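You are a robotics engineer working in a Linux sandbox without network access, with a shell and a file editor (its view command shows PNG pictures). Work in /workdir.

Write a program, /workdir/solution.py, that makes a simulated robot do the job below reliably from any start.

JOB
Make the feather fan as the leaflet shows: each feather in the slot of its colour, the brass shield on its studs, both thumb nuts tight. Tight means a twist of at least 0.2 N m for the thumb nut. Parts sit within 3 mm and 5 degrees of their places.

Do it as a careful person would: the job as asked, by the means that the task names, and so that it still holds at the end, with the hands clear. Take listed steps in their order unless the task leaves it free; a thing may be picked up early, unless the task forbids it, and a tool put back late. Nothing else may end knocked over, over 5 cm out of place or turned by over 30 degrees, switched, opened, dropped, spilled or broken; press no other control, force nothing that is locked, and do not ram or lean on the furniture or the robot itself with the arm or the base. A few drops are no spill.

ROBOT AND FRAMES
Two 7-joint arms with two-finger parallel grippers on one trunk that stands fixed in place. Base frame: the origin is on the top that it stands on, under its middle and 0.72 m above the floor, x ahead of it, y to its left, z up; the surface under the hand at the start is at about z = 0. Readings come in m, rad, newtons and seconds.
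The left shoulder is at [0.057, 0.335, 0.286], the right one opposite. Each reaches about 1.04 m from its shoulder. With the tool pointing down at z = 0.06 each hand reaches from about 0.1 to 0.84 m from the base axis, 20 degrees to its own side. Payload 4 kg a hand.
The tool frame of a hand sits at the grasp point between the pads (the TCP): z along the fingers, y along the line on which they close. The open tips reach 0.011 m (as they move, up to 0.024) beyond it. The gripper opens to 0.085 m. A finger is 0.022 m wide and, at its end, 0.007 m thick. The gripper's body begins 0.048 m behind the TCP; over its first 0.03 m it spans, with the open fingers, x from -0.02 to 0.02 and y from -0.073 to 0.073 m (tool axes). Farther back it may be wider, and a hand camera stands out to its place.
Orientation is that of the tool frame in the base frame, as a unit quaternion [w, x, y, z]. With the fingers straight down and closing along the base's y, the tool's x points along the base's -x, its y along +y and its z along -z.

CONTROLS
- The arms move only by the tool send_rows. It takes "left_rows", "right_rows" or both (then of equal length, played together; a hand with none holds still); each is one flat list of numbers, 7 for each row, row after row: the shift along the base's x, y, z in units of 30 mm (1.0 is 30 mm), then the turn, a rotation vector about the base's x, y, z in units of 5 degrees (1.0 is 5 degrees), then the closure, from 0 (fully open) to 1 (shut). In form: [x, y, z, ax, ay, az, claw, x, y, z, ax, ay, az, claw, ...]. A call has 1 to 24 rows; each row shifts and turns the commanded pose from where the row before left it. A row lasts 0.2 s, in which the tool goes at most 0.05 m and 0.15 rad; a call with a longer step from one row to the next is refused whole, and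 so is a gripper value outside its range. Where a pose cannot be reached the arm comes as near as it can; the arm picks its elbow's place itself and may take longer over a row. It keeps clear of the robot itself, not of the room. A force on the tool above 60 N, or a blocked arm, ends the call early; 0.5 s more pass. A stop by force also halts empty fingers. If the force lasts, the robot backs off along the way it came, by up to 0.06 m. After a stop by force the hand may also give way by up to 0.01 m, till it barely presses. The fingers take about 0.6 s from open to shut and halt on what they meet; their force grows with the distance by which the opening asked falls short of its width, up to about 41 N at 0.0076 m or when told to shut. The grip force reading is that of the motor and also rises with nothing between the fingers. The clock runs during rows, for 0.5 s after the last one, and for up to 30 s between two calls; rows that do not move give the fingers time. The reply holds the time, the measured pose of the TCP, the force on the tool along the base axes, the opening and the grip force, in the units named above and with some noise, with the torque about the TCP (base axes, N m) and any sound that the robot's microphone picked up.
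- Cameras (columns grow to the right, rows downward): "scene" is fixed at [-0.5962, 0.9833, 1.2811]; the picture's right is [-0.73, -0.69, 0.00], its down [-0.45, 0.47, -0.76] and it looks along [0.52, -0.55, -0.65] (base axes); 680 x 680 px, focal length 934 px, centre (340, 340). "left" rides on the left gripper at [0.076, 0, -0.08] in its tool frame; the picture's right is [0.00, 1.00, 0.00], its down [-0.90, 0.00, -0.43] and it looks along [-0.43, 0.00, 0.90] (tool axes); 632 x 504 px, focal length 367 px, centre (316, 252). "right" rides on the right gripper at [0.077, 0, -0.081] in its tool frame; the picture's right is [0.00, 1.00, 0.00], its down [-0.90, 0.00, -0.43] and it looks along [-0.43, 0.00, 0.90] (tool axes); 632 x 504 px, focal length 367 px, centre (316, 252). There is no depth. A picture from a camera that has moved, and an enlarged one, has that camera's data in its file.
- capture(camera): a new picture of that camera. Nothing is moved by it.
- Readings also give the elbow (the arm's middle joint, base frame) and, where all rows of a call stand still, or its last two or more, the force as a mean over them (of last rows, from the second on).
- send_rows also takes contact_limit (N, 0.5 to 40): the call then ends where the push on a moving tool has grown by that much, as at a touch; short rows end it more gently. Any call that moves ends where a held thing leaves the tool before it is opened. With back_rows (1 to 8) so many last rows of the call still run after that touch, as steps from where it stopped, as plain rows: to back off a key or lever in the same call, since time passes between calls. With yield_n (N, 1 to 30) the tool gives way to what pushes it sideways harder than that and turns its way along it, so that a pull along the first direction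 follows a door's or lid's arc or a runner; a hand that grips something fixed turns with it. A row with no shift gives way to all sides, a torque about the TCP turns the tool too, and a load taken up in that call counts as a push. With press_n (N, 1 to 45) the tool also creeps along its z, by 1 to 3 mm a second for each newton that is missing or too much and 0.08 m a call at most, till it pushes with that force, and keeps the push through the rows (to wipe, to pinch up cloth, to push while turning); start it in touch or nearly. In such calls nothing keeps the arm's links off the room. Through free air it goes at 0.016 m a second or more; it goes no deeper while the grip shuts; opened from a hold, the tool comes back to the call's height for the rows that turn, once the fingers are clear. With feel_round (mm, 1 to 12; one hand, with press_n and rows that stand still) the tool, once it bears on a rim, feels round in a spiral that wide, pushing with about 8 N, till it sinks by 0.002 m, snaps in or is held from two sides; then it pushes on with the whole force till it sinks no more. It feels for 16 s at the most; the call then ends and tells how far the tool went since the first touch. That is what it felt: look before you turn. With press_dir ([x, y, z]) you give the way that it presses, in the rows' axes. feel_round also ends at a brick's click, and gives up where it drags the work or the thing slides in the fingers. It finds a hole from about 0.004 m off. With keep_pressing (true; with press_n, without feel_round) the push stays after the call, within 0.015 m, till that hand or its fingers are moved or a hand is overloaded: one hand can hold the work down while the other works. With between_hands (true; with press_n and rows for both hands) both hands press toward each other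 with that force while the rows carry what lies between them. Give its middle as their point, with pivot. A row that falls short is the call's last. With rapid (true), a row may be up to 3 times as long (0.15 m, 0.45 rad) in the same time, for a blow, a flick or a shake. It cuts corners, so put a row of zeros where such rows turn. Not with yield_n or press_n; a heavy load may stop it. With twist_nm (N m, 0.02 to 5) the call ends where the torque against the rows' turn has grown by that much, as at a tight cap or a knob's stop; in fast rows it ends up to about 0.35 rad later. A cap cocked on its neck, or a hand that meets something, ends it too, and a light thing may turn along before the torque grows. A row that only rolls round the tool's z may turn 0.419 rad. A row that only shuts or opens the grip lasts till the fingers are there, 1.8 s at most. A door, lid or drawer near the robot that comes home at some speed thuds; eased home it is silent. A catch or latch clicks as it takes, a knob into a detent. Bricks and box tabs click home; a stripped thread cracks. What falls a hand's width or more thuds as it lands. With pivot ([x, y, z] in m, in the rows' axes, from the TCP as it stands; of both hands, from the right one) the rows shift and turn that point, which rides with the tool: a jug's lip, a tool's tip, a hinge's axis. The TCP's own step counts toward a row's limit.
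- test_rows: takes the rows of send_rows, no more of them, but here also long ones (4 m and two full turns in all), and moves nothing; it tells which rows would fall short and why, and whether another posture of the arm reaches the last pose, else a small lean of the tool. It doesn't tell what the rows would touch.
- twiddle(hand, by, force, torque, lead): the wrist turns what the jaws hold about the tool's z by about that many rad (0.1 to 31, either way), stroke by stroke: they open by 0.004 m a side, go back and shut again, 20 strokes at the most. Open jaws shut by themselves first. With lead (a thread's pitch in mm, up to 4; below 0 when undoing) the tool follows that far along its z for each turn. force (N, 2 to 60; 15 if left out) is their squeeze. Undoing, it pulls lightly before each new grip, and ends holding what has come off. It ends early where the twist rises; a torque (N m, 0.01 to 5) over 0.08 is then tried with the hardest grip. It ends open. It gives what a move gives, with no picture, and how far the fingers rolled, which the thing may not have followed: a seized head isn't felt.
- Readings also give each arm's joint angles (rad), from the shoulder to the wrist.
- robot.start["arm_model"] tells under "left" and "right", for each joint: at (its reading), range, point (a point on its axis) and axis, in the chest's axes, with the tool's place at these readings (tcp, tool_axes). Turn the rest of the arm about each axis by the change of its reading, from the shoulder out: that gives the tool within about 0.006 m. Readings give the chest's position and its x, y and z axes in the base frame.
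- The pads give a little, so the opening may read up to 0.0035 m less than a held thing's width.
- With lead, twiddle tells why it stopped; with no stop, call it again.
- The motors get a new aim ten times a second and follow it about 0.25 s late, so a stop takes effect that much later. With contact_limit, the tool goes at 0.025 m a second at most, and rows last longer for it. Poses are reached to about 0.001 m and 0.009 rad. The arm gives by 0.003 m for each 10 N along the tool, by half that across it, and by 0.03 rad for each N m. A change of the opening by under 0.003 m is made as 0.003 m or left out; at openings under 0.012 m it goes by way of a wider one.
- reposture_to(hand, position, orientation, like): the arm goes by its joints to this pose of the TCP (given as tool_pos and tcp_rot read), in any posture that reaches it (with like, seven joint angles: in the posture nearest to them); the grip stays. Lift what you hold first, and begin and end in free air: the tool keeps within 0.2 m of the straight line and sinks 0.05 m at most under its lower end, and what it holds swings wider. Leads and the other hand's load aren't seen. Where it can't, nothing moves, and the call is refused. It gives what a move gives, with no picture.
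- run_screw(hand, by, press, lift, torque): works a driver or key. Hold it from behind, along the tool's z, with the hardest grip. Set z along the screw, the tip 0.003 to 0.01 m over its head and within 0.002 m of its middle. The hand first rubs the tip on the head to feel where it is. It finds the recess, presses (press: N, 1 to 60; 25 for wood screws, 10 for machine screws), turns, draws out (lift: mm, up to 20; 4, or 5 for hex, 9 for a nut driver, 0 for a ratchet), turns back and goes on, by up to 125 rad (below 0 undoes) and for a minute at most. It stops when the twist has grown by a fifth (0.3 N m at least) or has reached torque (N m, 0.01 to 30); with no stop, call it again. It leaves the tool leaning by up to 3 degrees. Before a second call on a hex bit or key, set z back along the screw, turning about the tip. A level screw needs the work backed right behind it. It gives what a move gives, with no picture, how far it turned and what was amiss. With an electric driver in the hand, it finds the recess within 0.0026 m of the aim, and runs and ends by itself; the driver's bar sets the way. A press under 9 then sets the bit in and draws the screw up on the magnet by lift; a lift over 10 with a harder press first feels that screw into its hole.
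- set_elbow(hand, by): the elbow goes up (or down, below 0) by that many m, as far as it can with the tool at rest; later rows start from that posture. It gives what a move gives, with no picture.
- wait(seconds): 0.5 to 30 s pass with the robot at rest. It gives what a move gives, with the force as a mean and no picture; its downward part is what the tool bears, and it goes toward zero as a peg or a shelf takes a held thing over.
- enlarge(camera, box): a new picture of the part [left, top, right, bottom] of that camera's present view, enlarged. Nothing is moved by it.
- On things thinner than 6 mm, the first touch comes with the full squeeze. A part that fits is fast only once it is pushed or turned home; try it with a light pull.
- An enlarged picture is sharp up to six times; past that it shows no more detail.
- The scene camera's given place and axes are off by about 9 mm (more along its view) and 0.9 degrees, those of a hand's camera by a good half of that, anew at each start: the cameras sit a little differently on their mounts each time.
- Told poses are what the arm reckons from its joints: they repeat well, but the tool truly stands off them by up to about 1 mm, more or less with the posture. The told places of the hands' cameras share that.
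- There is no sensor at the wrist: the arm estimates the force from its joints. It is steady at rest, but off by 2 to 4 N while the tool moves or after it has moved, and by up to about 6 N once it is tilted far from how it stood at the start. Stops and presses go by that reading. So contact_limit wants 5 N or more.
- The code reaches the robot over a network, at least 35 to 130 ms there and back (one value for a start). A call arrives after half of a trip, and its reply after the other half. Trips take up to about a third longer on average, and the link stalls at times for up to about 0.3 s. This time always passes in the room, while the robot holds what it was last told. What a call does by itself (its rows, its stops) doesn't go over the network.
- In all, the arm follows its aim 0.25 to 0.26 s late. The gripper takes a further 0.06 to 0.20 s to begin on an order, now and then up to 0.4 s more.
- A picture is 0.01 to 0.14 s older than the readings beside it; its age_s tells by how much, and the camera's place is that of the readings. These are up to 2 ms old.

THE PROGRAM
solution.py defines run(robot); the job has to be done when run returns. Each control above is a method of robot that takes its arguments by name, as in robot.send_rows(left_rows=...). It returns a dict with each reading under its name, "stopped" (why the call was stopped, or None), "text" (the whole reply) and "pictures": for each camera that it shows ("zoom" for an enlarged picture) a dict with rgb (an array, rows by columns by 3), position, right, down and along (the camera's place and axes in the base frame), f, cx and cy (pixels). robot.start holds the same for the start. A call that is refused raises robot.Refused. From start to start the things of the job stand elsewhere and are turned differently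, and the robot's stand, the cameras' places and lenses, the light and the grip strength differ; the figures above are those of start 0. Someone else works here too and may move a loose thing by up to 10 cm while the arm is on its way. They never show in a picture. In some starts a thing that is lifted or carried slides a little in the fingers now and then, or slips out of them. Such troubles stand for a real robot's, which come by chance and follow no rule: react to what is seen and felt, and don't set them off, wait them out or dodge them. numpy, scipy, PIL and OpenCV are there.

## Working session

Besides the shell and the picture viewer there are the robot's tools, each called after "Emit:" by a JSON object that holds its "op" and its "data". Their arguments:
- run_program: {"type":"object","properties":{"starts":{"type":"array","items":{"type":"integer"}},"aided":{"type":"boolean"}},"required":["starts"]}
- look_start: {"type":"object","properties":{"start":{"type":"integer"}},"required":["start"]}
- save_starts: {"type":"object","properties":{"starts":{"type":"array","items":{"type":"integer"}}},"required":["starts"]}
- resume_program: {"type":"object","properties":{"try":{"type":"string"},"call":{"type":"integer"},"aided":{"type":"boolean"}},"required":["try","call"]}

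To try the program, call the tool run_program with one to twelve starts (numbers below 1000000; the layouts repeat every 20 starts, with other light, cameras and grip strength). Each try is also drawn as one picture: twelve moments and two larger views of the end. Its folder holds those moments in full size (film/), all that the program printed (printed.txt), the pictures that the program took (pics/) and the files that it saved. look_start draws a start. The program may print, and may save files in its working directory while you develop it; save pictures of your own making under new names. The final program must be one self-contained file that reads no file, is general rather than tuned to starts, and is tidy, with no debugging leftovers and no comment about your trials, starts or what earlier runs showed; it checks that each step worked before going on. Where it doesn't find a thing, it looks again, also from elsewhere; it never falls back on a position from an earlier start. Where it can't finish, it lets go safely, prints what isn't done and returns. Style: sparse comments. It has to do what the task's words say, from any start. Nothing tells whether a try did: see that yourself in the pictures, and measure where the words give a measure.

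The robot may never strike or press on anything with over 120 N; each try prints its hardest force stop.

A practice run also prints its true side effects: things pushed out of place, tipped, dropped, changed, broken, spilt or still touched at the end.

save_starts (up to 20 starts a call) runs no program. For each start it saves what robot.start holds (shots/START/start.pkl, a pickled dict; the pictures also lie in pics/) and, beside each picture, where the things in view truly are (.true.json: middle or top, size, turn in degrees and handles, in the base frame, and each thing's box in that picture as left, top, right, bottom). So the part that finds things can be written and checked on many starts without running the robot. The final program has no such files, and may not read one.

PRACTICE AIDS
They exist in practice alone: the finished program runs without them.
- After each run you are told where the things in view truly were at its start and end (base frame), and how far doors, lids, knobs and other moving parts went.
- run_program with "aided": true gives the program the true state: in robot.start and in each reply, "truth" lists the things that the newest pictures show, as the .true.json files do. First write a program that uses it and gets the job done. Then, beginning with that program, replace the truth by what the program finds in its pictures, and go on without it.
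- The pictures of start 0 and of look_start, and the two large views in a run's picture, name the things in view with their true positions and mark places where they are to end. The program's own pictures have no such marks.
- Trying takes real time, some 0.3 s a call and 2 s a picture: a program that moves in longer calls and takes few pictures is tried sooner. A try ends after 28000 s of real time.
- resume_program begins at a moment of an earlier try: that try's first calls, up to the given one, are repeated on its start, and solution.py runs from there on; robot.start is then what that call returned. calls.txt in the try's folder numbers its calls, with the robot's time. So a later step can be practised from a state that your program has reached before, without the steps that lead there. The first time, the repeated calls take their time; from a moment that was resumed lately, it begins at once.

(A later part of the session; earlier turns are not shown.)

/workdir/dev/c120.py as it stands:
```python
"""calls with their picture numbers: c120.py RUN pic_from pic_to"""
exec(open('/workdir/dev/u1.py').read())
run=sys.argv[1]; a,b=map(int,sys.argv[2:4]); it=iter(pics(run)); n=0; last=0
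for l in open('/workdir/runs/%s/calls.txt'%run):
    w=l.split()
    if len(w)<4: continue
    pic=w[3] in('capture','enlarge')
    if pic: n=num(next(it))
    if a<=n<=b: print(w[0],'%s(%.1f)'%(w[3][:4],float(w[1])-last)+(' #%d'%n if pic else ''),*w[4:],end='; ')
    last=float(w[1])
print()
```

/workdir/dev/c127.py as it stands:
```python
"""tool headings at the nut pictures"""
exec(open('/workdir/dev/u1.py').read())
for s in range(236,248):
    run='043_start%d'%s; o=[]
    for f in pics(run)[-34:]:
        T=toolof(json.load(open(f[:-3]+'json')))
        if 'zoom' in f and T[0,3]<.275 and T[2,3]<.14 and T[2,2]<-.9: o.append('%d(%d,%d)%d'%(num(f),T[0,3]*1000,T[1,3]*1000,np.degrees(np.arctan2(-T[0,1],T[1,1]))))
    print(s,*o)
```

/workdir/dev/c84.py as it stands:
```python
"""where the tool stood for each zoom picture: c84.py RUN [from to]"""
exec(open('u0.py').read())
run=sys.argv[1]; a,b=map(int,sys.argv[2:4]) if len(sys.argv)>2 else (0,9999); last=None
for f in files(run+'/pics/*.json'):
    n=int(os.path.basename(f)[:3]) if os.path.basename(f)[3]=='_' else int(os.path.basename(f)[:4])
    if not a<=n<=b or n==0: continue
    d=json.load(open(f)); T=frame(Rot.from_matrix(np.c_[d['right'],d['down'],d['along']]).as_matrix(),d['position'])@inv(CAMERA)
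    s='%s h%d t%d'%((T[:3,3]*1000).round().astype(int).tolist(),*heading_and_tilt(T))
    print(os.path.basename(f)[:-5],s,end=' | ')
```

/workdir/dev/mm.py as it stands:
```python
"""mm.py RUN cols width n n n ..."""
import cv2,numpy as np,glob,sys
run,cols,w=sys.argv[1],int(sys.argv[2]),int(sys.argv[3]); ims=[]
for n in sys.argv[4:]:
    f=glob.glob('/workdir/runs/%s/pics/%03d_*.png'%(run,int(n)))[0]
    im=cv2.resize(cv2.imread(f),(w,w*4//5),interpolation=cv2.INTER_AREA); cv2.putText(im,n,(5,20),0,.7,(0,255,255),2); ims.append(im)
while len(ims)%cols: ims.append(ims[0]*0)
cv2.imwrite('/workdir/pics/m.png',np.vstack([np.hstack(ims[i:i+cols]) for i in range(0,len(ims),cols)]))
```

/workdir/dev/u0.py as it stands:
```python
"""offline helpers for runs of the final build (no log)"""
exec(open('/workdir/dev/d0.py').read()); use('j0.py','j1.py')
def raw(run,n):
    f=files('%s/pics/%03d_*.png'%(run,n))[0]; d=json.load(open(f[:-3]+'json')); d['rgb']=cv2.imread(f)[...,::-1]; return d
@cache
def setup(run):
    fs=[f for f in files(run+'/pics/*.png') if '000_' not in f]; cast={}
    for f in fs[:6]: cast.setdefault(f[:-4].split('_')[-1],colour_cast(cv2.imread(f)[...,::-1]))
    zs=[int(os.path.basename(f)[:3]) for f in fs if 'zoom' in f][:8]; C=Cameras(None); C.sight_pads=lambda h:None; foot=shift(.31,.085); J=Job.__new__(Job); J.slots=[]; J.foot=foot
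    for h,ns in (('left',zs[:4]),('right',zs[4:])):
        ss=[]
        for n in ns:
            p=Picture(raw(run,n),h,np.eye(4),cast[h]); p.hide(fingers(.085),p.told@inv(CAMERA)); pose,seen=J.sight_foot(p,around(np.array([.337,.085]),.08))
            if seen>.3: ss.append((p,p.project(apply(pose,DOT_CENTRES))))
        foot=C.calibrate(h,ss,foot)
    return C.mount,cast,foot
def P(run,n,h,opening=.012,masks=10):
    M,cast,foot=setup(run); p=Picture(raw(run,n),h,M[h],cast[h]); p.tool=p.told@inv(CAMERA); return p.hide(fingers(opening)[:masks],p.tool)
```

Emit:
{"op": "run_program", "data": {"starts": [248,249,250,251,252,253,254,255,256,257,258,259], "aided": false}}

```text
start 248: the program ran to its end; ended at 1775 s after 732 calls; force stops 0; side effects: none; picture: runs/044_start248/film.png
truly, at the start (base frame, m): marble fan foot middle [0.31, 0.085, 0.045], turned -90.0 degrees; red feather middle [0.3, 0.389, 0.098], turned -90.0 degrees; green feather middle [0.38, 0.419, 0.098], turned -90.0 degrees; brown feather middle [0.3, 0.265, 0.098], turned -90.0 degrees; brown feather middle [0.38, 0.295, 0.098], turned -90.0 degrees; green feather middle [0.38, 0.357, 0.098], turned -90.0 degrees; red feather middle [0.3, 0.327, 0.098], turned -90.0 degrees; yellow feather middle [0.38, -0.265, 0.076], turned -90.0 degrees; blue feather middle [0.3, -0.235, 0.076], turned -90.0 degrees; white feather middle [0.38, -0.327, 0.076], turned -90.0 degrees; blue feather middle [0.3, -0.359, 0.076], turned -90.0 degrees; yellow feather middle [0.3, -0.297, 0.076], turned -90.0 degrees; brass shield middle [0.215, -0.29, 0.044], turned -90.0 degrees; thumb nut middle [0.215, 0.27, 0.016], turned -90.0 degrees; thumb nut middle [0.215, 0.34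, 0.016], turned -90.0 degrees; feather fan leaflet middle [0.595, -0.3, 0.133], turned -90.0 degrees
truly, at the end (base frame, m): marble fan foot middle [0.31, 0.085, 0.045], turned -90.0 degrees; red feather middle [0.358, -0.009, 0.111], turned -90.0 degrees; green feather middle [0.36, 0.024, 0.132], turned -90.0 degrees; brown feather middle [0.358, 0.109, 0.144], turned -90.0 degrees; brown feather middle [0.36, 0.061, 0.144], turned -90.0 degrees; green feather middle [0.359, 0.146, 0.132], turned -90.0 degrees; red feather middle [0.357, 0.179, 0.111], turned -90.0 degrees; yellow feather middle [0.329, 0.15, 0.104], turned -90.0 degrees; blue feather middle [0.331, 0.121, 0.119], turned -90.0 degrees; white feather middle [0.332, 0.085, 0.124], turned -90.0 degrees; blue feather middle [0.332, 0.049, 0.119], turned -90.0 degrees; yellow feather middle [0.331, 0.02, 0.104], turned -90.0 degrees; brass shield middle [0.284, 0.085, 0.057], turned -90.0 degrees; thumb nut middle [0.272, 0.017, 0.04], turned -77.0 degrees; thumb nut middle [0.272, 0.153, 0.04], turned -152.0 degrees; blue duster middle [0.587, 0.42, 0.018], its own corners [[0.578, 0.432, 0.001], [0.553, 0.339, 0.001], [0.671, 0.402, 0.001], [0.605, 0.533, 0.001]], 28% lying open
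the thumb nut is not where it was
The fan is finished.

start 249: the program ran to its end; ended at 1247 s after 609 calls; force stops 0; side effects: none; picture: runs/044_start249/film.png
truly, at the start (base frame, m): marble fan foot middle [0.31, 0.085, 0.045], turned -90.0 degrees; red feather middle [0.3, 0.389, 0.098], turned -90.0 degrees; green feather middle [0.38, 0.419, 0.098], turned -90.0 degrees; brown feather middle [0.3, 0.265, 0.098], turned -90.0 degrees; brown feather middle [0.38, 0.295, 0.098], turned -90.0 degrees; green feather middle [0.38, 0.357, 0.098], turned -90.0 degrees; red feather middle [0.3, 0.327, 0.098], turned -90.0 degrees; yellow feather middle [0.38, -0.265, 0.076], turned -90.0 degrees; blue feather middle [0.3, -0.235, 0.076], turned -90.0 degrees; white feather middle [0.38, -0.327, 0.076], turned -90.0 degrees; blue feather middle [0.3, -0.359, 0.076], turned -90.0 degrees; yellow feather middle [0.3, -0.297, 0.076], turned -90.0 degrees; brass shield middle [0.215, -0.29, 0.044], turned -90.0 degrees; thumb nut middle [0.215, 0.27, 0.016], turned -90.0 degrees; thumb nut middle [0.215, 0.34, 0.016], turned -90.0 degrees; feather fan leaflet middle [0.595, -0.3, 0.133], turned -90.0 degrees
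truly, at the end (base frame, m): marble fan foot middle [0.31, 0.085, 0.045], turned -90.0 degrees; red feather middle [0.358, -0.009, 0.111], turned -90.0 degrees; green feather middle [0.358, 0.023, 0.132], turned -90.0 degrees; brown feather middle [0.358, 0.109, 0.144], turned -90.0 degrees; brown feather middle [0.358, 0.061, 0.144], turned -90.0 degrees; green feather middle [0.355, 0.146, 0.132], turned -90.0 degrees; red feather middle [0.36, 0.178, 0.111], turned -90.0 degrees; yellow feather middle [0.329, 0.15, 0.104], turned -90.0 degrees; blue feather middle [0.328, 0.12, 0.119], turned -90.0 degrees; white feather middle [0.329, 0.088, 0.124], turned -90.0 degrees; blue feather middle [0.331, 0.049, 0.119], turned -90.0 degrees; yellow feather middle [0.329, 0.019, 0.104], turned -90.0 degrees; brass shield middle [0.283, 0.086, 0.057], turned -90.0 degrees; thumb nut middle [0.272, 0.017, 0.04], turned -82.0 degrees; thumb nut middle [0.272, 0.153, 0.04], turned -124.0 degrees; blue duster middle [0.587, 0.42, 0.018], its own corners [[0.578, 0.432, 0.001], [0.553, 0.339, 0.001], [0.671, 0.402, 0.001], [0.605, 0.533, 0.001]], 28% lying open
The fan is finished.

start 250: the program ran to its end; ended at 1190 s after 555 calls; force stops 0; side effects: none; picture: runs/044_start250/film.png
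truly, at the start (base frame, m): marble fan foot middle [0.31, 0.085, 0.045], turned -90.0 degrees; red feather middle [0.3, 0.389, 0.098], turned -90.0 degrees; green feather middle [0.38, 0.419, 0.098], turned -90.0 degrees; brown feather middle [0.3, 0.265, 0.098], turned -90.0 degrees; brown feather middle [0.38, 0.295, 0.098], turned -90.0 degrees; green feather middle [0.38, 0.357, 0.098], turned -90.0 degrees; red feather middle [0.3, 0.327, 0.098], turned -90.0 degrees; yellow feather middle [0.38, -0.265, 0.076], turned -90.0 degrees; blue feather middle [0.3, -0.235, 0.076], turned -90.0 degrees; white feather middle [0.38, -0.327, 0.076], turned -90.0 degrees; blue feather middle [0.3, -0.359, 0.076], turned -90.0 degrees; yellow feather middle [0.3, -0.297, 0.076], turned -90.0 degrees; brass shield middle [0.215, -0.29, 0.044], turned -90.0 degrees; thumb nut middle [0.215, 0.27, 0.016], turned -90.0 degrees; thumb nut middle [0.215, 0.34, 0.016], turned -90.0 degrees; feather fan leaflet middle [0.595, -0.3, 0.133], turned -90.0 degrees
truly, at the end (base frame, m): marble fan foot middle [0.31, 0.086, 0.045], turned -90.0 degrees; red feather middle [0.358, -0.008, 0.111], turned -90.0 degrees; green feather middle [0.358, 0.024, 0.132], turned -90.0 degrees; brown feather middle [0.357, 0.11, 0.144], turned -90.0 degrees; brown feather middle [0.358, 0.061, 0.144], turned -90.0 degrees; green feather middle [0.358, 0.147, 0.132], turned -90.0 degrees; red feather middle [0.357, 0.179, 0.111], turned -90.0 degrees; yellow feather middle [0.328, 0.151, 0.104], turned -90.0 degrees; blue feather middle [0.328, 0.121, 0.119], turned -90.0 degrees; white feather middle [0.328, 0.086, 0.124], turned -90.0 degrees; blue feather middle [0.328, 0.05, 0.119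], turned -90.0 degrees; yellow feather middle [0.33, 0.02, 0.104], turned -90.0 degrees; brass shield middle [0.284, 0.086, 0.057], turned -90.0 degrees; thumb nut middle [0.271, 0.018, 0.04], turned -87.0 degrees; thumb nut middle [0.272, 0.154, 0.04], turned -129.0 degrees; blue duster middle [0.587, 0.42, 0.018], its own corners [[0.578, 0.432, 0.001], [0.553, 0.339, 0.001], [0.671, 0.401, 0.001], [0.606, 0.533, 0.001]], 28% lying open
The fan is finished.

start 251: the program ran to its end; ended at 1378 s after 597 calls; force stops 0; side effects: none; picture: runs/044_start251/film.png
truly, at the start (base frame, m): marble fan foot middle [0.31, 0.085, 0.045], turned -90.0 degrees; red feather middle [0.3, 0.389, 0.098], turned -90.0 degrees; green feather middle [0.38, 0.419, 0.098], turned -90.0 degrees; brown feather middle [0.3, 0.265, 0.098], turned -90.0 degrees; brown feather middle [0.38, 0.295, 0.098], turned -90.0 degrees; green feather middle [0.38, 0.357, 0.098], turned -90.0 degrees; red feather middle [0.3, 0.327, 0.098], turned -90.0 degrees; yellow feather middle [0.38, -0.265, 0.076], turned -90.0 degrees; blue feather middle [0.3, -0.235, 0.076], turned -90.0 degrees; white feather middle [0.38, -0.327, 0.076], turned -90.0 degrees; blue feather middle [0.3, -0.359, 0.076], turned -90.0 degrees; yellow feather middle [0.3, -0.297, 0.076], turned -90.0 degrees; brass shield middle [0.215, -0.29, 0.044], turned -90.0 degrees; thumb nut middle [0.215, 0.27, 0.016], turned -90.0 degrees; thumb nut middle [0.215, 0.34, 0.016], turned -90.0 degrees; feather board middle [0.33, 0.0, 0.016], turned -90.0 degrees
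truly, at the end (base frame, m): marble fan foot middle [0.31, 0.085, 0.045], turned -90.0 degrees; red feather middle [0.358, -0.009, 0.111], turned -90.0 degrees; green feather middle [0.36, 0.146, 0.132], turned -90.0 degrees; brown feather middle [0.359, 0.109, 0.144], turned -90.0 degrees; brown feather middle [0.359, 0.061, 0.144], turned -90.0 degrees; green feather middle [0.359, 0.024, 0.132], turned -90.0 degrees; red feather middle [0.356, 0.179, 0.111], turned -90.0 degrees; yellow feather middle [0.33, 0.15, 0.104], turned -90.0 degrees; blue feather middle [0.33, 0.121, 0.119], turned -90.0 degrees; white feather middle [0.329, 0.085, 0.124], turned -90.0 degrees; blue feather middle [0.332, 0.049, 0.119], turned -90.0 degrees; yellow feather middle [0.33, 0.02, 0.104], turned -90.0 degrees; brass shield middle [0.283, 0.084, 0.057], turned -90.0 degrees; thumb nut middle [0.272, 0.017, 0.04], turned -92.0 degrees; thumb nut middle [0.272, 0.153, 0.04], turned -111.0 degrees; blue duster middle [0.587, 0.42, 0.018], its own corners [[0.578, 0.432, 0.001], [0.553, 0.339, 0.001], [0.671, 0.401, 0.001], [0.606, 0.533, 0.001]], 28% lying open
The fan is finished.

start 252: the program ran to its end; ended at 1385 s after 602 calls; force stops 0; side effects: none; picture: runs/044_start252/film.png
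truly, at the start (base frame, m): marble fan foot middle [0.31, 0.085, 0.045], turned -90.0 degrees; red feather middle [0.3, 0.389, 0.098], turned -90.0 degrees; green feather middle [0.38, 0.419, 0.098], turned -90.0 degrees; brown feather middle [0.3, 0.265, 0.098], turned -90.0 degrees; brown feather middle [0.38, 0.295, 0.098], turned -90.0 degrees; green feather middle [0.38, 0.357, 0.098], turned -90.0 degrees; red feather middle [0.3, 0.327, 0.098], turned -90.0 degrees; yellow feather middle [0.38, -0.265, 0.076], turned -90.0 degrees; blue feather middle [0.3, -0.235, 0.076], turned -90.0 degrees; white feather middle [0.38, -0.327, 0.076], turned -90.0 degrees; blue feather middle [0.3, -0.359, 0.076], turned -90.0 degrees; yellow feather middle [0.3, -0.297, 0.076], turned -90.0 degrees; brass shield middle [0.215, -0.29, 0.044], turned -90.0 degrees; thumb nut middle [0.215, 0.27, 0.016], turned -90.0 degrees; feather fan leaflet middle [0.595, -0.3, 0.133], turned -90.0 degrees; feather board middle [0.33, 0.0, 0.016], turned -90.0 degrees
truly, at the end (base frame, m): marble fan foot middle [0.31, 0.086, 0.045], turned -90.0 degrees; red feather middle [0.357, -0.008, 0.111], turned -90.0 degrees; green feather middle [0.355, 0.025, 0.132], turned -90.0 degrees; brown feather middle [0.358, 0.11, 0.144], turned -90.0 degrees; brown feather middle [0.356, 0.062, 0.144], turned -90.0 degrees; green feather middle [0.358, 0.147, 0.132], turned -90.0 degrees; red feather middle [0.36, 0.18, 0.111], turned -90.0 degrees; yellow feather middle [0.329, 0.151, 0.104], turned -90.0 degrees; blue feather middle [0.33, 0.122, 0.119], turned -90.0 degrees; white feather middle [0.329, 0.087, 0.124], turned -90.0 degrees; blue feather middle [0.33, 0.05, 0.119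], turned -90.0 degrees; yellow feather middle [0.328, 0.021, 0.104], turned -90.0 degrees; brass shield middle [0.284, 0.087, 0.057], turned -90.0 degrees; thumb nut middle [0.271, 0.018, 0.04], turned -82.0 degrees; thumb nut middle [0.272, 0.154, 0.04], turned -127.0 degrees; blue duster middle [0.587, 0.42, 0.018], its own corners [[0.578, 0.432, 0.001], [0.553, 0.339, 0.001], [0.671, 0.401, 0.001], [0.606, 0.533, 0.001]], 28% lying open
The fan is finished.

start 253: the program ran to its end; ended at 1253 s after 568 calls; force stops 0; side effects: none; picture: runs/044_start253/film.png
truly, at the start (base frame, m): marble fan foot middle [0.31, 0.085, 0.045], turned -90.0 degrees; red feather middle [0.3, 0.389, 0.098], turned -90.0 degrees; green feather middle [0.38, 0.419, 0.098], turned -90.0 degrees; brown feather middle [0.3, 0.265, 0.098], turned -90.0 degrees; brown feather middle [0.38, 0.295, 0.098], turned -90.0 degrees; green feather middle [0.38, 0.357, 0.098], turned -90.0 degrees; red feather middle [0.3, 0.327, 0.098], turned -90.0 degrees; yellow feather middle [0.38, -0.265, 0.076], turned -90.0 degrees; blue feather middle [0.3, -0.235, 0.076], turned -90.0 degrees; white feather middle [0.38, -0.327, 0.076], turned -90.0 degrees; blue feather middle [0.3, -0.359, 0.076], turned -90.0 degrees; yellow feather middle [0.3, -0.297, 0.076], turned -90.0 degrees; brass shield middle [0.215, -0.29, 0.044], turned -90.0 degrees; thumb nut middle [0.215, 0.27, 0.016], turned -90.0 degrees; thumb nut middle [0.215, 0.34, 0.016], turned -90.0 degrees; feather fan leaflet middle [0.595, -0.3, 0.133], turned -90.0 degrees
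truly, at the end (base frame, m): marble fan foot middle [0.309, 0.086, 0.045], turned -90.0 degrees; red feather middle [0.358, -0.008, 0.111], turned -90.0 degrees; green feather middle [0.357, 0.025, 0.132], turned -90.0 degrees; brown feather middle [0.356, 0.11, 0.144], turned -90.0 degrees; brown feather middle [0.356, 0.062, 0.144], turned -90.0 degrees; green feather middle [0.359, 0.147, 0.132], turned -90.0 degrees; red feather middle [0.358, 0.18, 0.111], turned -90.0 degrees; yellow feather middle [0.33, 0.151, 0.104], turned -90.0 degrees; blue feather middle [0.331, 0.122, 0.119], turned -90.0 degrees; white feather middle [0.331, 0.086, 0.124], turned -90.0 degrees; blue feather middle [0.331, 0.05, 0.119], turned -90.0 degrees; yellow feather middle [0.33, 0.021, 0.104], turned -90.0 degrees; brass shield middle [0.283, 0.086, 0.057], turned -91.0 degrees; thumb nut middle [0.271, 0.018, 0.04], turned -85.0 degrees; thumb nut middle [0.272, 0.154, 0.04], turned -125.0 degrees; blue duster middle [0.587, 0.42, 0.018], its own corners [[0.578, 0.432, 0.001], [0.553, 0.339, 0.001], [0.671, 0.402, 0.001], [0.605, 0.533, 0.001]], 28% lying open
The fan is finished.

start 254: the program ran to its end; ended at 1292 s after 581 calls; force stops 0; side effects: none; picture: runs/044_start254/film.png
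truly, at the start (base frame, m): marble fan foot middle [0.31, 0.085, 0.045], turned -90.0 degrees; red feather middle [0.3, 0.389, 0.098], turned -90.0 degrees; green feather middle [0.38, 0.419, 0.098], turned -90.0 degrees; brown feather middle [0.3, 0.265, 0.098], turned -90.0 degrees; brown feather middle [0.38, 0.295, 0.098], turned -90.0 degrees; green feather middle [0.38, 0.357, 0.098], turned -90.0 degrees; red feather middle [0.3, 0.327, 0.098], turned -90.0 degrees; yellow feather middle [0.38, -0.265, 0.076], turned -90.0 degrees; blue feather middle [0.3, -0.235, 0.076], turned -90.0 degrees; white feather middle [0.38, -0.327, 0.076], turned -90.0 degrees; blue feather middle [0.3, -0.359, 0.076], turned -90.0 degrees; yellow feather middle [0.3, -0.297, 0.076], turned -90.0 degrees; brass shield middle [0.215, -0.29, 0.044], turned -90.0 degrees; thumb nut middle [0.215, 0.27, 0.016], turned -90.0 degrees; thumb nut middle [0.215, 0.34, 0.016], turned -90.0 degrees; feather fan leaflet middle [0.595, -0.3, 0.133], turned -90.0 degrees
truly, at the end (base frame, m): marble fan foot middle [0.31, 0.086, 0.045], turned -90.0 degrees; red feather middle [0.359, -0.008, 0.111], turned -90.0 degrees; green feather middle [0.359, 0.147, 0.132], turned -90.0 degrees; brown feather middle [0.358, 0.11, 0.144], turned -90.0 degrees; brown feather middle [0.358, 0.062, 0.144], turned -90.0 degrees; green feather middle [0.358, 0.024, 0.132], turned -90.0 degrees; red feather middle [0.357, 0.18, 0.111], turned -90.0 degrees; yellow feather middle [0.33, 0.151, 0.104], turned -90.0 degrees; blue feather middle [0.33, 0.121, 0.119], turned -90.0 degrees; white feather middle [0.331, 0.085, 0.124], turned -90.0 degrees; blue feather middle [0.332, 0.05, 0.119],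 turned -90.0 degrees; yellow feather middle [0.331, 0.02, 0.104], turned -90.0 degrees; brass shield middle [0.284, 0.086, 0.057], turned -90.0 degrees; thumb nut middle [0.272, 0.018, 0.04], turned -88.0 degrees; thumb nut middle [0.272, 0.154, 0.04], turned -124.0 degrees; blue duster middle [0.587, 0.42, 0.018], its own corners [[0.578, 0.432, 0.001], [0.553, 0.339, 0.001], [0.671, 0.402, 0.001], [0.605, 0.533, 0.001]], 28% lying open
The fan is finished.

start 255: the program ran to its end; ended at 1237 s after 606 calls; force stops 0; side effects: none; picture: runs/044_start255/film.png
truly, at the start (base frame, m): marble fan foot middle [0.31, 0.085, 0.045], turned -90.0 degrees; red feather middle [0.3, 0.389, 0.098], turned -90.0 degrees; green feather middle [0.38, 0.419, 0.098], turned -90.0 degrees; brown feather middle [0.3, 0.265, 0.098], turned -90.0 degrees; brown feather middle [0.38, 0.295, 0.098], turned -90.0 degrees; green feather middle [0.38, 0.357, 0.098], turned -90.0 degrees; red feather middle [0.3, 0.327, 0.098], turned -90.0 degrees; yellow feather middle [0.38, -0.265, 0.076], turned -90.0 degrees; blue feather middle [0.3, -0.235, 0.076], turned -90.0 degrees; white feather middle [0.38, -0.327, 0.076], turned -90.0 degrees; blue feather middle [0.3, -0.359, 0.076], turned -90.0 degrees; yellow feather middle [0.3, -0.297, 0.076], turned -90.0 degrees; brass shield middle [0.215, -0.29, 0.044], turned -90.0 degrees; thumb nut middle [0.215, 0.27, 0.016], turned -90.0 degrees; thumb nut middle [0.215, 0.34, 0.016], turned -90.0 degrees; feather fan leaflet middle [0.595, -0.3, 0.133], turned -90.0 degrees
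truly, at the end (base frame, m): marble fan foot middle [0.31, 0.085, 0.045], turned -90.0 degrees; red feather middle [0.358, -0.009, 0.111], turned -90.0 degrees; green feather middle [0.36, 0.147, 0.132], turned -90.0 degrees; brown feather middle [0.357, 0.109, 0.144], turned -90.0 degrees; brown feather middle [0.356, 0.061, 0.144], turned -90.0 degrees; green feather middle [0.358, 0.024, 0.132], turned -90.0 degrees; red feather middle [0.358, 0.179, 0.111], turned -90.0 degrees; yellow feather middle [0.329, 0.151, 0.104], turned -90.0 degrees; blue feather middle [0.329, 0.121, 0.119], turned -90.0 degrees; white feather middle [0.332, 0.086, 0.124], turned -90.0 degrees; blue feather middle [0.332, 0.05, 0.119], turned -90.0 degrees; yellow feather middle [0.331, 0.02, 0.104], turned -90.0 degrees; brass shield middle [0.283, 0.087, 0.057], turned -90.0 degrees; thumb nut middle [0.272, 0.018, 0.04], turned -84.0 degrees; thumb nut middle [0.272, 0.154, 0.04], turned -121.0 degrees; blue duster middle [0.587, 0.42, 0.018], its own corners [[0.578, 0.432, 0.001], [0.553, 0.339, 0.001], [0.671, 0.402, 0.001], [0.605, 0.533, 0.001]], 28% lying open
The fan is finished.

start 256: the program ran to its end; ended at 1469 s after 641 calls; force stops 0; side effects: none; picture: runs/044_start256/film.png
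truly, at the start (base frame, m): marble fan foot middle [0.31, 0.085, 0.045], turned -90.0 degrees; red feather middle [0.3, 0.389, 0.098], turned -90.0 degrees; green feather middle [0.38, 0.419, 0.098], turned -90.0 degrees; brown feather middle [0.3, 0.265, 0.098], turned -90.0 degrees; brown feather middle [0.38, 0.295, 0.098], turned -90.0 degrees; green feather middle [0.38, 0.357, 0.098], turned -90.0 degrees; red feather middle [0.3, 0.327, 0.098], turned -90.0 degrees; yellow feather middle [0.38, -0.265, 0.076], turned -90.0 degrees; blue feather middle [0.3, -0.235, 0.076], turned -90.0 degrees; white feather middle [0.38, -0.327, 0.076], turned -90.0 degrees; blue feather middle [0.3, -0.359, 0.076], turned -90.0 degrees; yellow feather middle [0.3, -0.297, 0.076], turned -90.0 degrees; brass shield middle [0.215, -0.29, 0.044], turned -90.0 degrees; thumb nut middle [0.215, 0.27, 0.016], turned -90.0 degrees; thumb nut middle [0.215, 0.34, 0.016], turned -90.0 degrees; blue duster middle [0.587, 0.42, 0.018], its own corners [[0.578, 0.432, 0.001], [0.553, 0.339, 0.001], [0.671, 0.401, 0.001], [0.606, 0.533, 0.001]], 28% lying open
truly, at the end (base frame, m): marble fan foot middle [0.319, 0.088, 0.045], turned -88.0 degrees; red feather middle [0.371, -0.005, 0.111], turned -88.0 degrees; green feather middle [0.366, 0.028, 0.132], turned -88.0 degrees; brown feather middle [0.367, 0.113, 0.144], turned -88.0 degrees; brown feather middle [0.373, 0.065, 0.144], turned -88.0 degrees; green feather middle [0.366, 0.15, 0.132], turned -88.0 degrees; red feather middle [0.364, 0.183, 0.111], turned -88.0 degrees; yellow feather middle [0.338, 0.154, 0.104], turned -88.0 degrees; blue feather middle [0.34, 0.124, 0.119], turned -88.0 degrees; white feather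 middle [0.338, 0.088, 0.124], turned -88.0 degrees; blue feather middle [0.342, 0.053, 0.119], turned -88.0 degrees; yellow feather middle [0.343, 0.023, 0.104], turned -88.0 degrees; brass shield middle [0.292, 0.087, 0.057], turned -88.0 degrees; thumb nut middle [0.283, 0.019, 0.04], turned -82.0 degrees; thumb nut middle [0.28, 0.155, 0.04], turned -125.0 degrees; blue duster middle [0.587, 0.42, 0.018], its own corners [[0.578, 0.432, 0.001], [0.553, 0.339, 0.001], [0.671, 0.401, 0.001], [0.606, 0.533, 0.001]], 28% lying open
the white feather sticks
The fan is finished.

start 257: the program ran to its end; ended at 1235 s after 551 calls; force stops 0; side effects: none; picture: runs/044_start257/film.png
truly, at the start (base frame, m): marble fan foot middle [0.31, 0.085, 0.045], turned -90.0 degrees; red feather middle [0.3, 0.389, 0.098], turned -90.0 degrees; green feather middle [0.38, 0.419, 0.098], turned -90.0 degrees; brown feather middle [0.3, 0.265, 0.098], turned -90.0 degrees; brown feather middle [0.38, 0.295, 0.098], turned -90.0 degrees; green feather middle [0.38, 0.357, 0.098], turned -90.0 degrees; red feather middle [0.3, 0.327, 0.098], turned -90.0 degrees; yellow feather middle [0.38, -0.265, 0.076], turned -90.0 degrees; blue feather middle [0.3, -0.235, 0.076], turned -90.0 degrees; white feather middle [0.38, -0.327, 0.076], turned -90.0 degrees; blue feather middle [0.3, -0.359, 0.076], turned -90.0 degrees; yellow feather middle [0.3, -0.297, 0.076], turned -90.0 degrees; brass shield middle [0.215, -0.29, 0.044], turned -90.0 degrees; thumb nut middle [0.215, 0.34, 0.016], turned -90.0 degrees; feather board middle [0.33, 0.0, 0.016], turned -90.0 degrees; feather fan leaflet middle [0.595, -0.3, 0.133], turned -90.0 degrees
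truly, at the end (base frame, m): marble fan foot middle [0.309, 0.086, 0.045], turned -90.0 degrees; red feather middle [0.358, -0.008, 0.111], turned -90.0 degrees; green feather middle [0.359, 0.025, 0.132], turned -90.0 degrees; brown feather middle [0.356, 0.11, 0.144], turned -90.0 degrees; brown feather middle [0.358, 0.062, 0.144], turned -90.0 degrees; green feather middle [0.358, 0.148, 0.132], turned -90.0 degrees; red feather middle [0.361, 0.18, 0.111], turned -90.0 degrees; yellow feather middle [0.329, 0.152, 0.104], turned -90.0 degrees; blue feather middle [0.331, 0.051, 0.119], turned -90.0 degrees; white feather middle [0.331, 0.087, 0.124], turned -90.0 degrees; blue feather middle [0.329, 0.122, 0.119], turned -90.0 degrees; yellow feather middle [0.331, 0.021, 0.104], turned -90.0 degrees; brass shield middle [0.282, 0.088, 0.057], turned -90.0 degrees; thumb nut middle [0.271, 0.019, 0.04], turned -80.0 degrees; thumb nut middle [0.272, 0.155, 0.04], turned -123.0 degrees; blue duster middle [0.587, 0.42, 0.018], its own corners [[0.578, 0.432, 0.001], [0.553, 0.339, 0.001], [0.671, 0.401, 0.001], [0.606, 0.533, 0.001]], 28% lying open
The fan is finished.

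start 258: the program ran to its end; ended at 1340 s after 597 calls; force stops 0; side effects: none; picture: runs/044_start258/film.png
truly, at the start (base frame, m): marble fan foot middle [0.31, 0.085, 0.045], turned -90.0 degrees; red feather middle [0.3, 0.389, 0.098], turned -90.0 degrees; green feather middle [0.38, 0.419, 0.098], turned -90.0 degrees; brown feather middle [0.3, 0.265, 0.098], turned -90.0 degrees; brown feather middle [0.38, 0.295, 0.098], turned -90.0 degrees; green feather middle [0.38, 0.357, 0.098], turned -90.0 degrees; red feather middle [0.3, 0.327, 0.098], turned -90.0 degrees; yellow feather middle [0.38, -0.265, 0.076], turned -90.0 degrees; blue feather middle [0.3, -0.235, 0.076], turned -90.0 degrees; white feather middle [0.38, -0.327, 0.076], turned -90.0 degrees; blue feather middle [0.3, -0.359, 0.076], turned -90.0 degrees; yellow feather middle [0.3, -0.297, 0.076], turned -90.0 degrees; brass shield middle [0.215, -0.29, 0.044], turned -90.0 degrees; thumb nut middle [0.215, 0.27, 0.016], turned -90.0 degrees; thumb nut middle [0.215, 0.34, 0.016], turned -90.0 degrees; feather fan leaflet middle [0.595, -0.3, 0.133], turned -90.0 degrees
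truly, at the end (base frame, m): marble fan foot middle [0.31, 0.086, 0.045], turned -90.0 degrees; red feather middle [0.358, -0.008, 0.111], turned -90.0 degrees; green feather middle [0.359, 0.147, 0.132], turned -90.0 degrees; brown feather middle [0.358, 0.11, 0.144], turned -90.0 degrees; brown feather middle [0.357, 0.062, 0.144], turned -90.0 degrees; green feather middle [0.358, 0.024, 0.132], turned -90.0 degrees; red feather middle [0.355, 0.179, 0.111], turned -90.0 degrees; yellow feather middle [0.33, 0.151, 0.104], turned -90.0 degrees; blue feather middle [0.329, 0.121, 0.119], turned -90.0 degrees; white feather middle [0.331, 0.086, 0.124], turned -90.0 degrees; blue feather middle [0.331, 0.05, 0.119], turned -90.0 degrees; yellow feather middle [0.331, 0.02, 0.104], turned -90.0 degrees; brass shield middle [0.283, 0.086, 0.057], turned -90.0 degrees; thumb nut middle [0.271, 0.018, 0.04], turned -82.0 degrees; thumb nut middle [0.272, 0.154, 0.04], turned -120.0 degrees; blue duster middle [0.587, 0.42, 0.018], its own corners [[0.578, 0.432, 0.001], [0.553, 0.339, 0.001], [0.671, 0.401, 0.001], [0.606, 0.533, 0.001]], 28% lying open
The fan is finished.

start 259: the program ran to its end; ended at 1354 s after 613 calls; force stops 0; side effects: none; picture: runs/044_start259/film.png
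truly, at the start (base frame, m): marble fan foot middle [0.31, 0.085, 0.045], turned -90.0 degrees; red feather middle [0.3, 0.389, 0.098], turned -90.0 degrees; green feather middle [0.38, 0.419, 0.098], turned -90.0 degrees; brown feather middle [0.3, 0.265, 0.098], turned -90.0 degrees; brown feather middle [0.38, 0.295, 0.098], turned -90.0 degrees; green feather middle [0.38, 0.357, 0.098], turned -90.0 degrees; red feather middle [0.3, 0.327, 0.098], turned -90.0 degrees; yellow feather middle [0.38, -0.265, 0.076], turned -90.0 degrees; blue feather middle [0.3, -0.235, 0.076], turned -90.0 degrees; white feather middle [0.38, -0.327, 0.076], turned -90.0 degrees; blue feather middle [0.3, -0.359, 0.076], turned -90.0 degrees; yellow feather middle [0.3, -0.297, 0.076], turned -90.0 degrees; brass shield middle [0.215, -0.29, 0.044], turned -90.0 degrees; thumb nut middle [0.215, 0.27, 0.016], turned -90.0 degrees; thumb nut middle [0.215, 0.34, 0.016], turned -90.0 degrees; blue duster middle [0.587, 0.42, 0.018], its own corners [[0.578, 0.432, 0.001], [0.553, 0.339, 0.001], [0.671, 0.402, 0.001], [0.605, 0.533, 0.001]], 28% lying open
truly, at the end (base frame, m): marble fan foot middle [0.31, 0.084, 0.045], turned -90.0 degrees; red feather middle [0.36, -0.01, 0.111], turned -90.0 degrees; green feather middle [0.358, 0.145, 0.132], turned -90.0 degrees; brown feather middle [0.356, 0.108, 0.144], turned -90.0 degrees; brown feather middle [0.357, 0.06, 0.144], turned -90.0 degrees; green feather middle [0.358, 0.023, 0.132], turned -90.0 degrees; red feather middle [0.355, 0.178, 0.111], turned -90.0 degrees; yellow feather middle [0.329, 0.149, 0.104], turned -90.0 degrees; blue feather middle [0.331, 0.12, 0.119], turned -90.0 degrees; white feather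 middle [0.33, 0.087, 0.124], turned -90.0 degrees; blue feather middle [0.328, 0.049, 0.119], turned -90.0 degrees; yellow feather middle [0.33, 0.019, 0.104], turned -90.0 degrees; brass shield middle [0.283, 0.084, 0.057], turned -90.0 degrees; thumb nut middle [0.272, 0.152, 0.04], turned -80.0 degrees; thumb nut middle [0.272, 0.016, 0.04], turned -119.0 degrees; blue duster middle [0.587, 0.42, 0.018], its own corners [[0.578, 0.432, 0.001], [0.553, 0.339, 0.001], [0.671, 0.402, 0.001], [0.605, 0.533, 0.001]], 28% lying open
The fan is finished.
```

```bash
cd /workdir/dev
sed -i 's/range(236,248)/range(248,260)/; s/043_start/044_start/' c127.py; python c127.py | sed -E 's/[0-9]+\(2[5-6][0-9],-?[0-9]+\)(39|40) ?/./g'; python c84.py 044_start248 540 900; echo; python c84.py 044_start256 290 470
```

```text
248 483(236,217)14 485(211,267)15 ........608(231,281)59 610(213,337)60 667(212,353)89 669(195,407)89 ........
249 433(219,-231)-29 436(205,-287)-29 462(236,215)14 464(209,269)15 .......561(232,280)60 563(210,336)60 .......
250 381(220,-232)-29 384(207,-287)-29 409(238,216)14 411(212,270)14 .......509(233,281)59 511(214,337)59 .......
251 426(217,-232)-29 428(204,-288)-29 453(236,214)15 455(213,268)14 .......552(232,279)59 554(212,335)59 .......
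252 386(221,-231)-30 388(208,-287)-29 414(239,216)14 417(212,270)15 ........533(234,281)59 535(214,338)60 ........
253 393(221,-230)-30 421(239,216)15 423(212,271)14 .......521(234,281)59 523(215,336)59 .......
254 408(221,-230)-30 410(207,-289)-30 435(237,215)15 437(212,268)14 .......536(233,280)60 538(212,335)60 .......
255 419(221,-231)-29 421(206,-289)-29 447(238,215)15 449(214,268)15 .......551(234,279)59 553(214,337)59 ........
256 466(236,-230)-13 468(223,-287)-13 493(243,218)16 495(214,269)16 501(270,16)41 507(268,15)41 509(268,15)41 530(269,15)41 551(269,15)41 572(269,15)41 591(268,15)41 595(238,283)61 597(216,336)61 603(265,152)41 609(267,152)41 611(266,151)41 632(266,151)41 653(266,151)42 674(267,151)41 694(266,151)41
257 348(219,-228)-29 350(204,-288)-29 376(238,216)15 378(208,270)15 .......480(232,281)60 482(212,338)60 ........
258 381(220,-229)-29 383(204,-287)-29 409(237,217)14 411(210,268)15 ........534(232,282)59 536(211,338)59 ........
259 381(219,-231)-29 383(204,-289)-29 417(232,280)59 419(209,335)60 ........543(236,216)14 546(209,266)15 ........
541_zoom [259, 14, 110] h42 t7 | 562_zoom [259, 15, 110] h42 t7 | 583_zoom [260, 15, 109] h41 t7 | 604_zoom [259, 15, 109] h40 t8 | 608_zoom [232, 282, 128] h59 t8 | 610_zoom [214, 337, 68] h60 t7 | 615_zoom [327, 85, 259] h179 t22 | 617_zoom [229, 86, 247] h130 t0 | 619_zoom [253, 142, 247] h173 t0 | 622_right [347, -420, 259] h-179 t22 | 624_right [348, -119, 259] h179 t22 | 626_right [240, -270, 265] h-126 t0 | 631_left [344, 121, 288] h179 t22 | 633_left [346, 420, 259] h179 t22 | 635_left [240, 270, 265] h-92 t0 | 637_left [231, 258, 259] h179 t22 | 639_left [231, 419, 259] h179 t22 | 660_left [170, 417, 264] h129 t0 | 667_zoom [213, 353, 128] h90 t16 | 669_zoom [195, 407, 69] h88 t15 | 675_zoom [260, 149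, 110] h39 t7 | 680_zoom [260, 151, 110] h39 t7 | 682_zoom [260, 151, 110] h40 t8 | 703_zoom [259, 151, 110] h40 t7 | 723_zoom [259, 151, 110] h40 t8 | 744_zoom [260, 152, 109] h39 t7 | 765_zoom [260, 150, 110] h39 t7 | 785_zoom [259, 151, 110] h41 t7 | 
292_zoom [261, -261, 142] h-44 t35 | 298_zoom [292, 19, 183] h12 t24 | 300_zoom [315, 27, 125] h8 t24 | 301_zoom [315, 27, 125] h8 t24 | 308_zoom [294, 18, 182] h12 t24 | 313_zoom [422, -336, 147] h165 t29 | 319_zoom [424, -276, 147] h165 t29 | 321_zoom [396, -269, 91] h163 t28 | 322_zoom [396, -269, 92] h163 t28 | 329_zoom [423, -276, 144] h165 t29 | 334_zoom [341, -275, 150] h15 t25 | 352_zoom [326, 87, 259] h-179 t21 | 355_right [347, -420, 259] h179 t22 | 357_right [347, -119, 259] h179 t21 | 360_right [240, -269, 265] h97 t0 | 365_left [347, 120, 274] h-179 t22 | 368_left [347, 421, 259] h-179 t21 | 370_left [241, 271, 265] h-34 t0 | 374_right [383, -347, 259] h-179 t21 | 378_right [383, -187, 259] h-179 t22 | 380_right [276, -268, 265] h-104 t0 | 385_zoom [419, -256, 303] h179 t22 | 387_zoom [359, -186, 289] h-57 t4 | 389_zoom [358, -327, 289] h59 t5 | 396_zoom [355, -272, 147] h17 t30 | 403_zoom [295, 76, 197] h16 t29 | 405_zoom [321, 83, 139] h18 t30 | 406_zoom [321, 83, 139] h18 t30 | 412_zoom [296, 76, 193] h17 t30 | 414_zoom [334, -299, 136] h-103 t41 | 423_zoom [318, 324, 136] h-102 t42 | 425_zoom [309, 288, 88] h-104 t41 | 426_zoom [309, 288, 88] h-104 t41 | 434_zoom [318, 324, 132] h-103 t41 | 441_zoom [257, 255, 142] h17 t34 | 448_zoom [291, 25, 181] h35 t41 | 450_zoom [322, 48, 133] h37 t41 | 451_zoom [322, 48, 134] h37 t41 | 459_zoom [291, 25, 174] h36 t41 | 466_zoom [237, -230, 137] h-12 t7 | 468_zoom [223, -287, 78] h-14 t8 | 
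```

```bash
cd /workdir/dev; python mm.py 044_start248 3 632 608 610 633 635 639 667; python c120.py 044_start248 604 667;  python c120.py 044_start256 329 352
```

```text
552 enla(0.1) #604; 553 send(1.6); 554 repo(1.5); 555 repo(2.6); 556 enla(0.2) #608; 557 send(4.1); 558 enla(0.2) #610; 559 send(3.2); 560 repo(2.2); 561 repo(1.3); 562 send(1.3); 563 enla(0.1) #615; 564 repo(2.6); 565 enla(0.2) #617; 566 repo(3.5); 567 enla(0.1) #619; 568 repo(3.5); 569 repo(4.5); 570 capt(0.1) #622; 571 repo(3.5); 572 capt(0.1) #624; 573 repo(3.8); 574 capt(0.1) #626; 575 repo(10.5); 576 repo(9.9); 577 send(1.2); 578 capt(0.2) #631; 579 repo(3.8); 580 capt(0.1) #633; 581 repo(5.6); 582 capt(0.2) #635; 583 repo(6.0); 584 capt(0.1) #637; 585 repo(2.2); 586 capt(0.1) #639; 587 repo(4.3); 588 repo(2.6); 589 repo(1.8); 590 repo(4.8); 591 repo(9.0); 592 capt(0.2) #660; 593 repo(4.2); 594 send(1.3); 595 repo(8.3); 596 repo(5.0); 597 repo(3.0); 598 enla(0.2) #667; 599 send(4.1); 
287 enla(0.1) #329; 288 repo(2.9); 289 repo(3.6); 290 repo(4.7); 291 repo(1.0); 292 enla(0.1) #334; 293 send(2.6); 294 send(0.9); 295 send(1.2); 296 send(1.2); 297 send(1.2); 298 send(1.2); 299 send(1.2); 300 send(1.2); 301 send(0.8); 302 send(1.5); 303 send(3.1); 304 repo(5.1); 305 repo(2.9); 306 repo(7.6); 307 repo(2.5); 308 send(1.3); 309 enla(0.1) #352; 310 repo(2.9); 311 repo(3.4); 
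```

```bash
cd /workdir; md5sum solution.py dev/old/solution_044.py; cat dev/build.sh; cat dev/e31.py; ls; ls tries 2>/dev/null | tail -15
```

```text
425c61ffdc82b79ff528a180028d9110  solution.py
425c61ffdc82b79ff528a180028d9110  dev/old/solution_044.py
#!/bin/sh
# build.sh [extra dev files]: without arguments gives the final program
cd /workdir/dev; cat k1.py w1.py v1.py v2.py j0.py j1.py "$@" > /workdir/solution.py; python -m pyflakes /workdir/solution.py 2>/dev/null; python -c "import ast;ast.parse(open('/workdir/solution.py').read())"; wc -l /workdir/solution.py
def run(robot):
    r0=robot.capture(camera='left'); st=dict(robot.start)
    import pickle; old=pickle.load(open('/workdir/shots/0/start.pkl','rb')) if 'arm_model' not in st else st
    robot.start.setdefault('arm_model',old['arm_model'])
    j=Job(robot); rig=j.rig; j.move_foot(shift(.31,.085)); j.surveyed=True
    j.holes=[Socket(shift(x,y,RACK)) for x,y in [(.3,.265),(.3,.327),(.3,.389),(.38,.295),(.38,.357),(.38,.419),(.3,-.235),(.3,-.297),(.3,-.359),(.38,-.265),(.38,-.327)]]
    for s in j.slots: s.holds=s.colour
    j.fitted=[(SHIELD,SHIELD_SEAT)]
    for n,hand in ((0,'right'),(1,'left')):
        axis=j.foot@shift(*STUDS[n]); at=level(axis,NUT_SEAT+.001)@shift(z=-.0075)@pointing(0,0)@shift(z=-.023)
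        yaw=lambda:[(t.get('yaw'),t['centre']) for t in (robot.capture(camera=hand).get('truth') or []) if 'nut' in t['name'] and norm(t['centre'][:2]-axis[:2,3])<.03]
        j.go(hand,[shift(z=.05)@at,at],.034); rig.glide(hand,at,step=.01); print(hand,'before',yaw())
        for tq in (.2,.3):
            r=robot.twiddle(hand=hand,by=.3,torque=tq,lead=1); rig.state=r; rig.asked[hand]=1
            print(tq,r['stopped'],'|',r['text'][:160].replace('\n',' ')); rig.open(hand,.034); print('after',yaw()); rig.glide(hand,at)
        rig.glide(hand,shift(z=.04)@rig.pose(hand))
dev
pics
runs
shots
solution.py
start0
```

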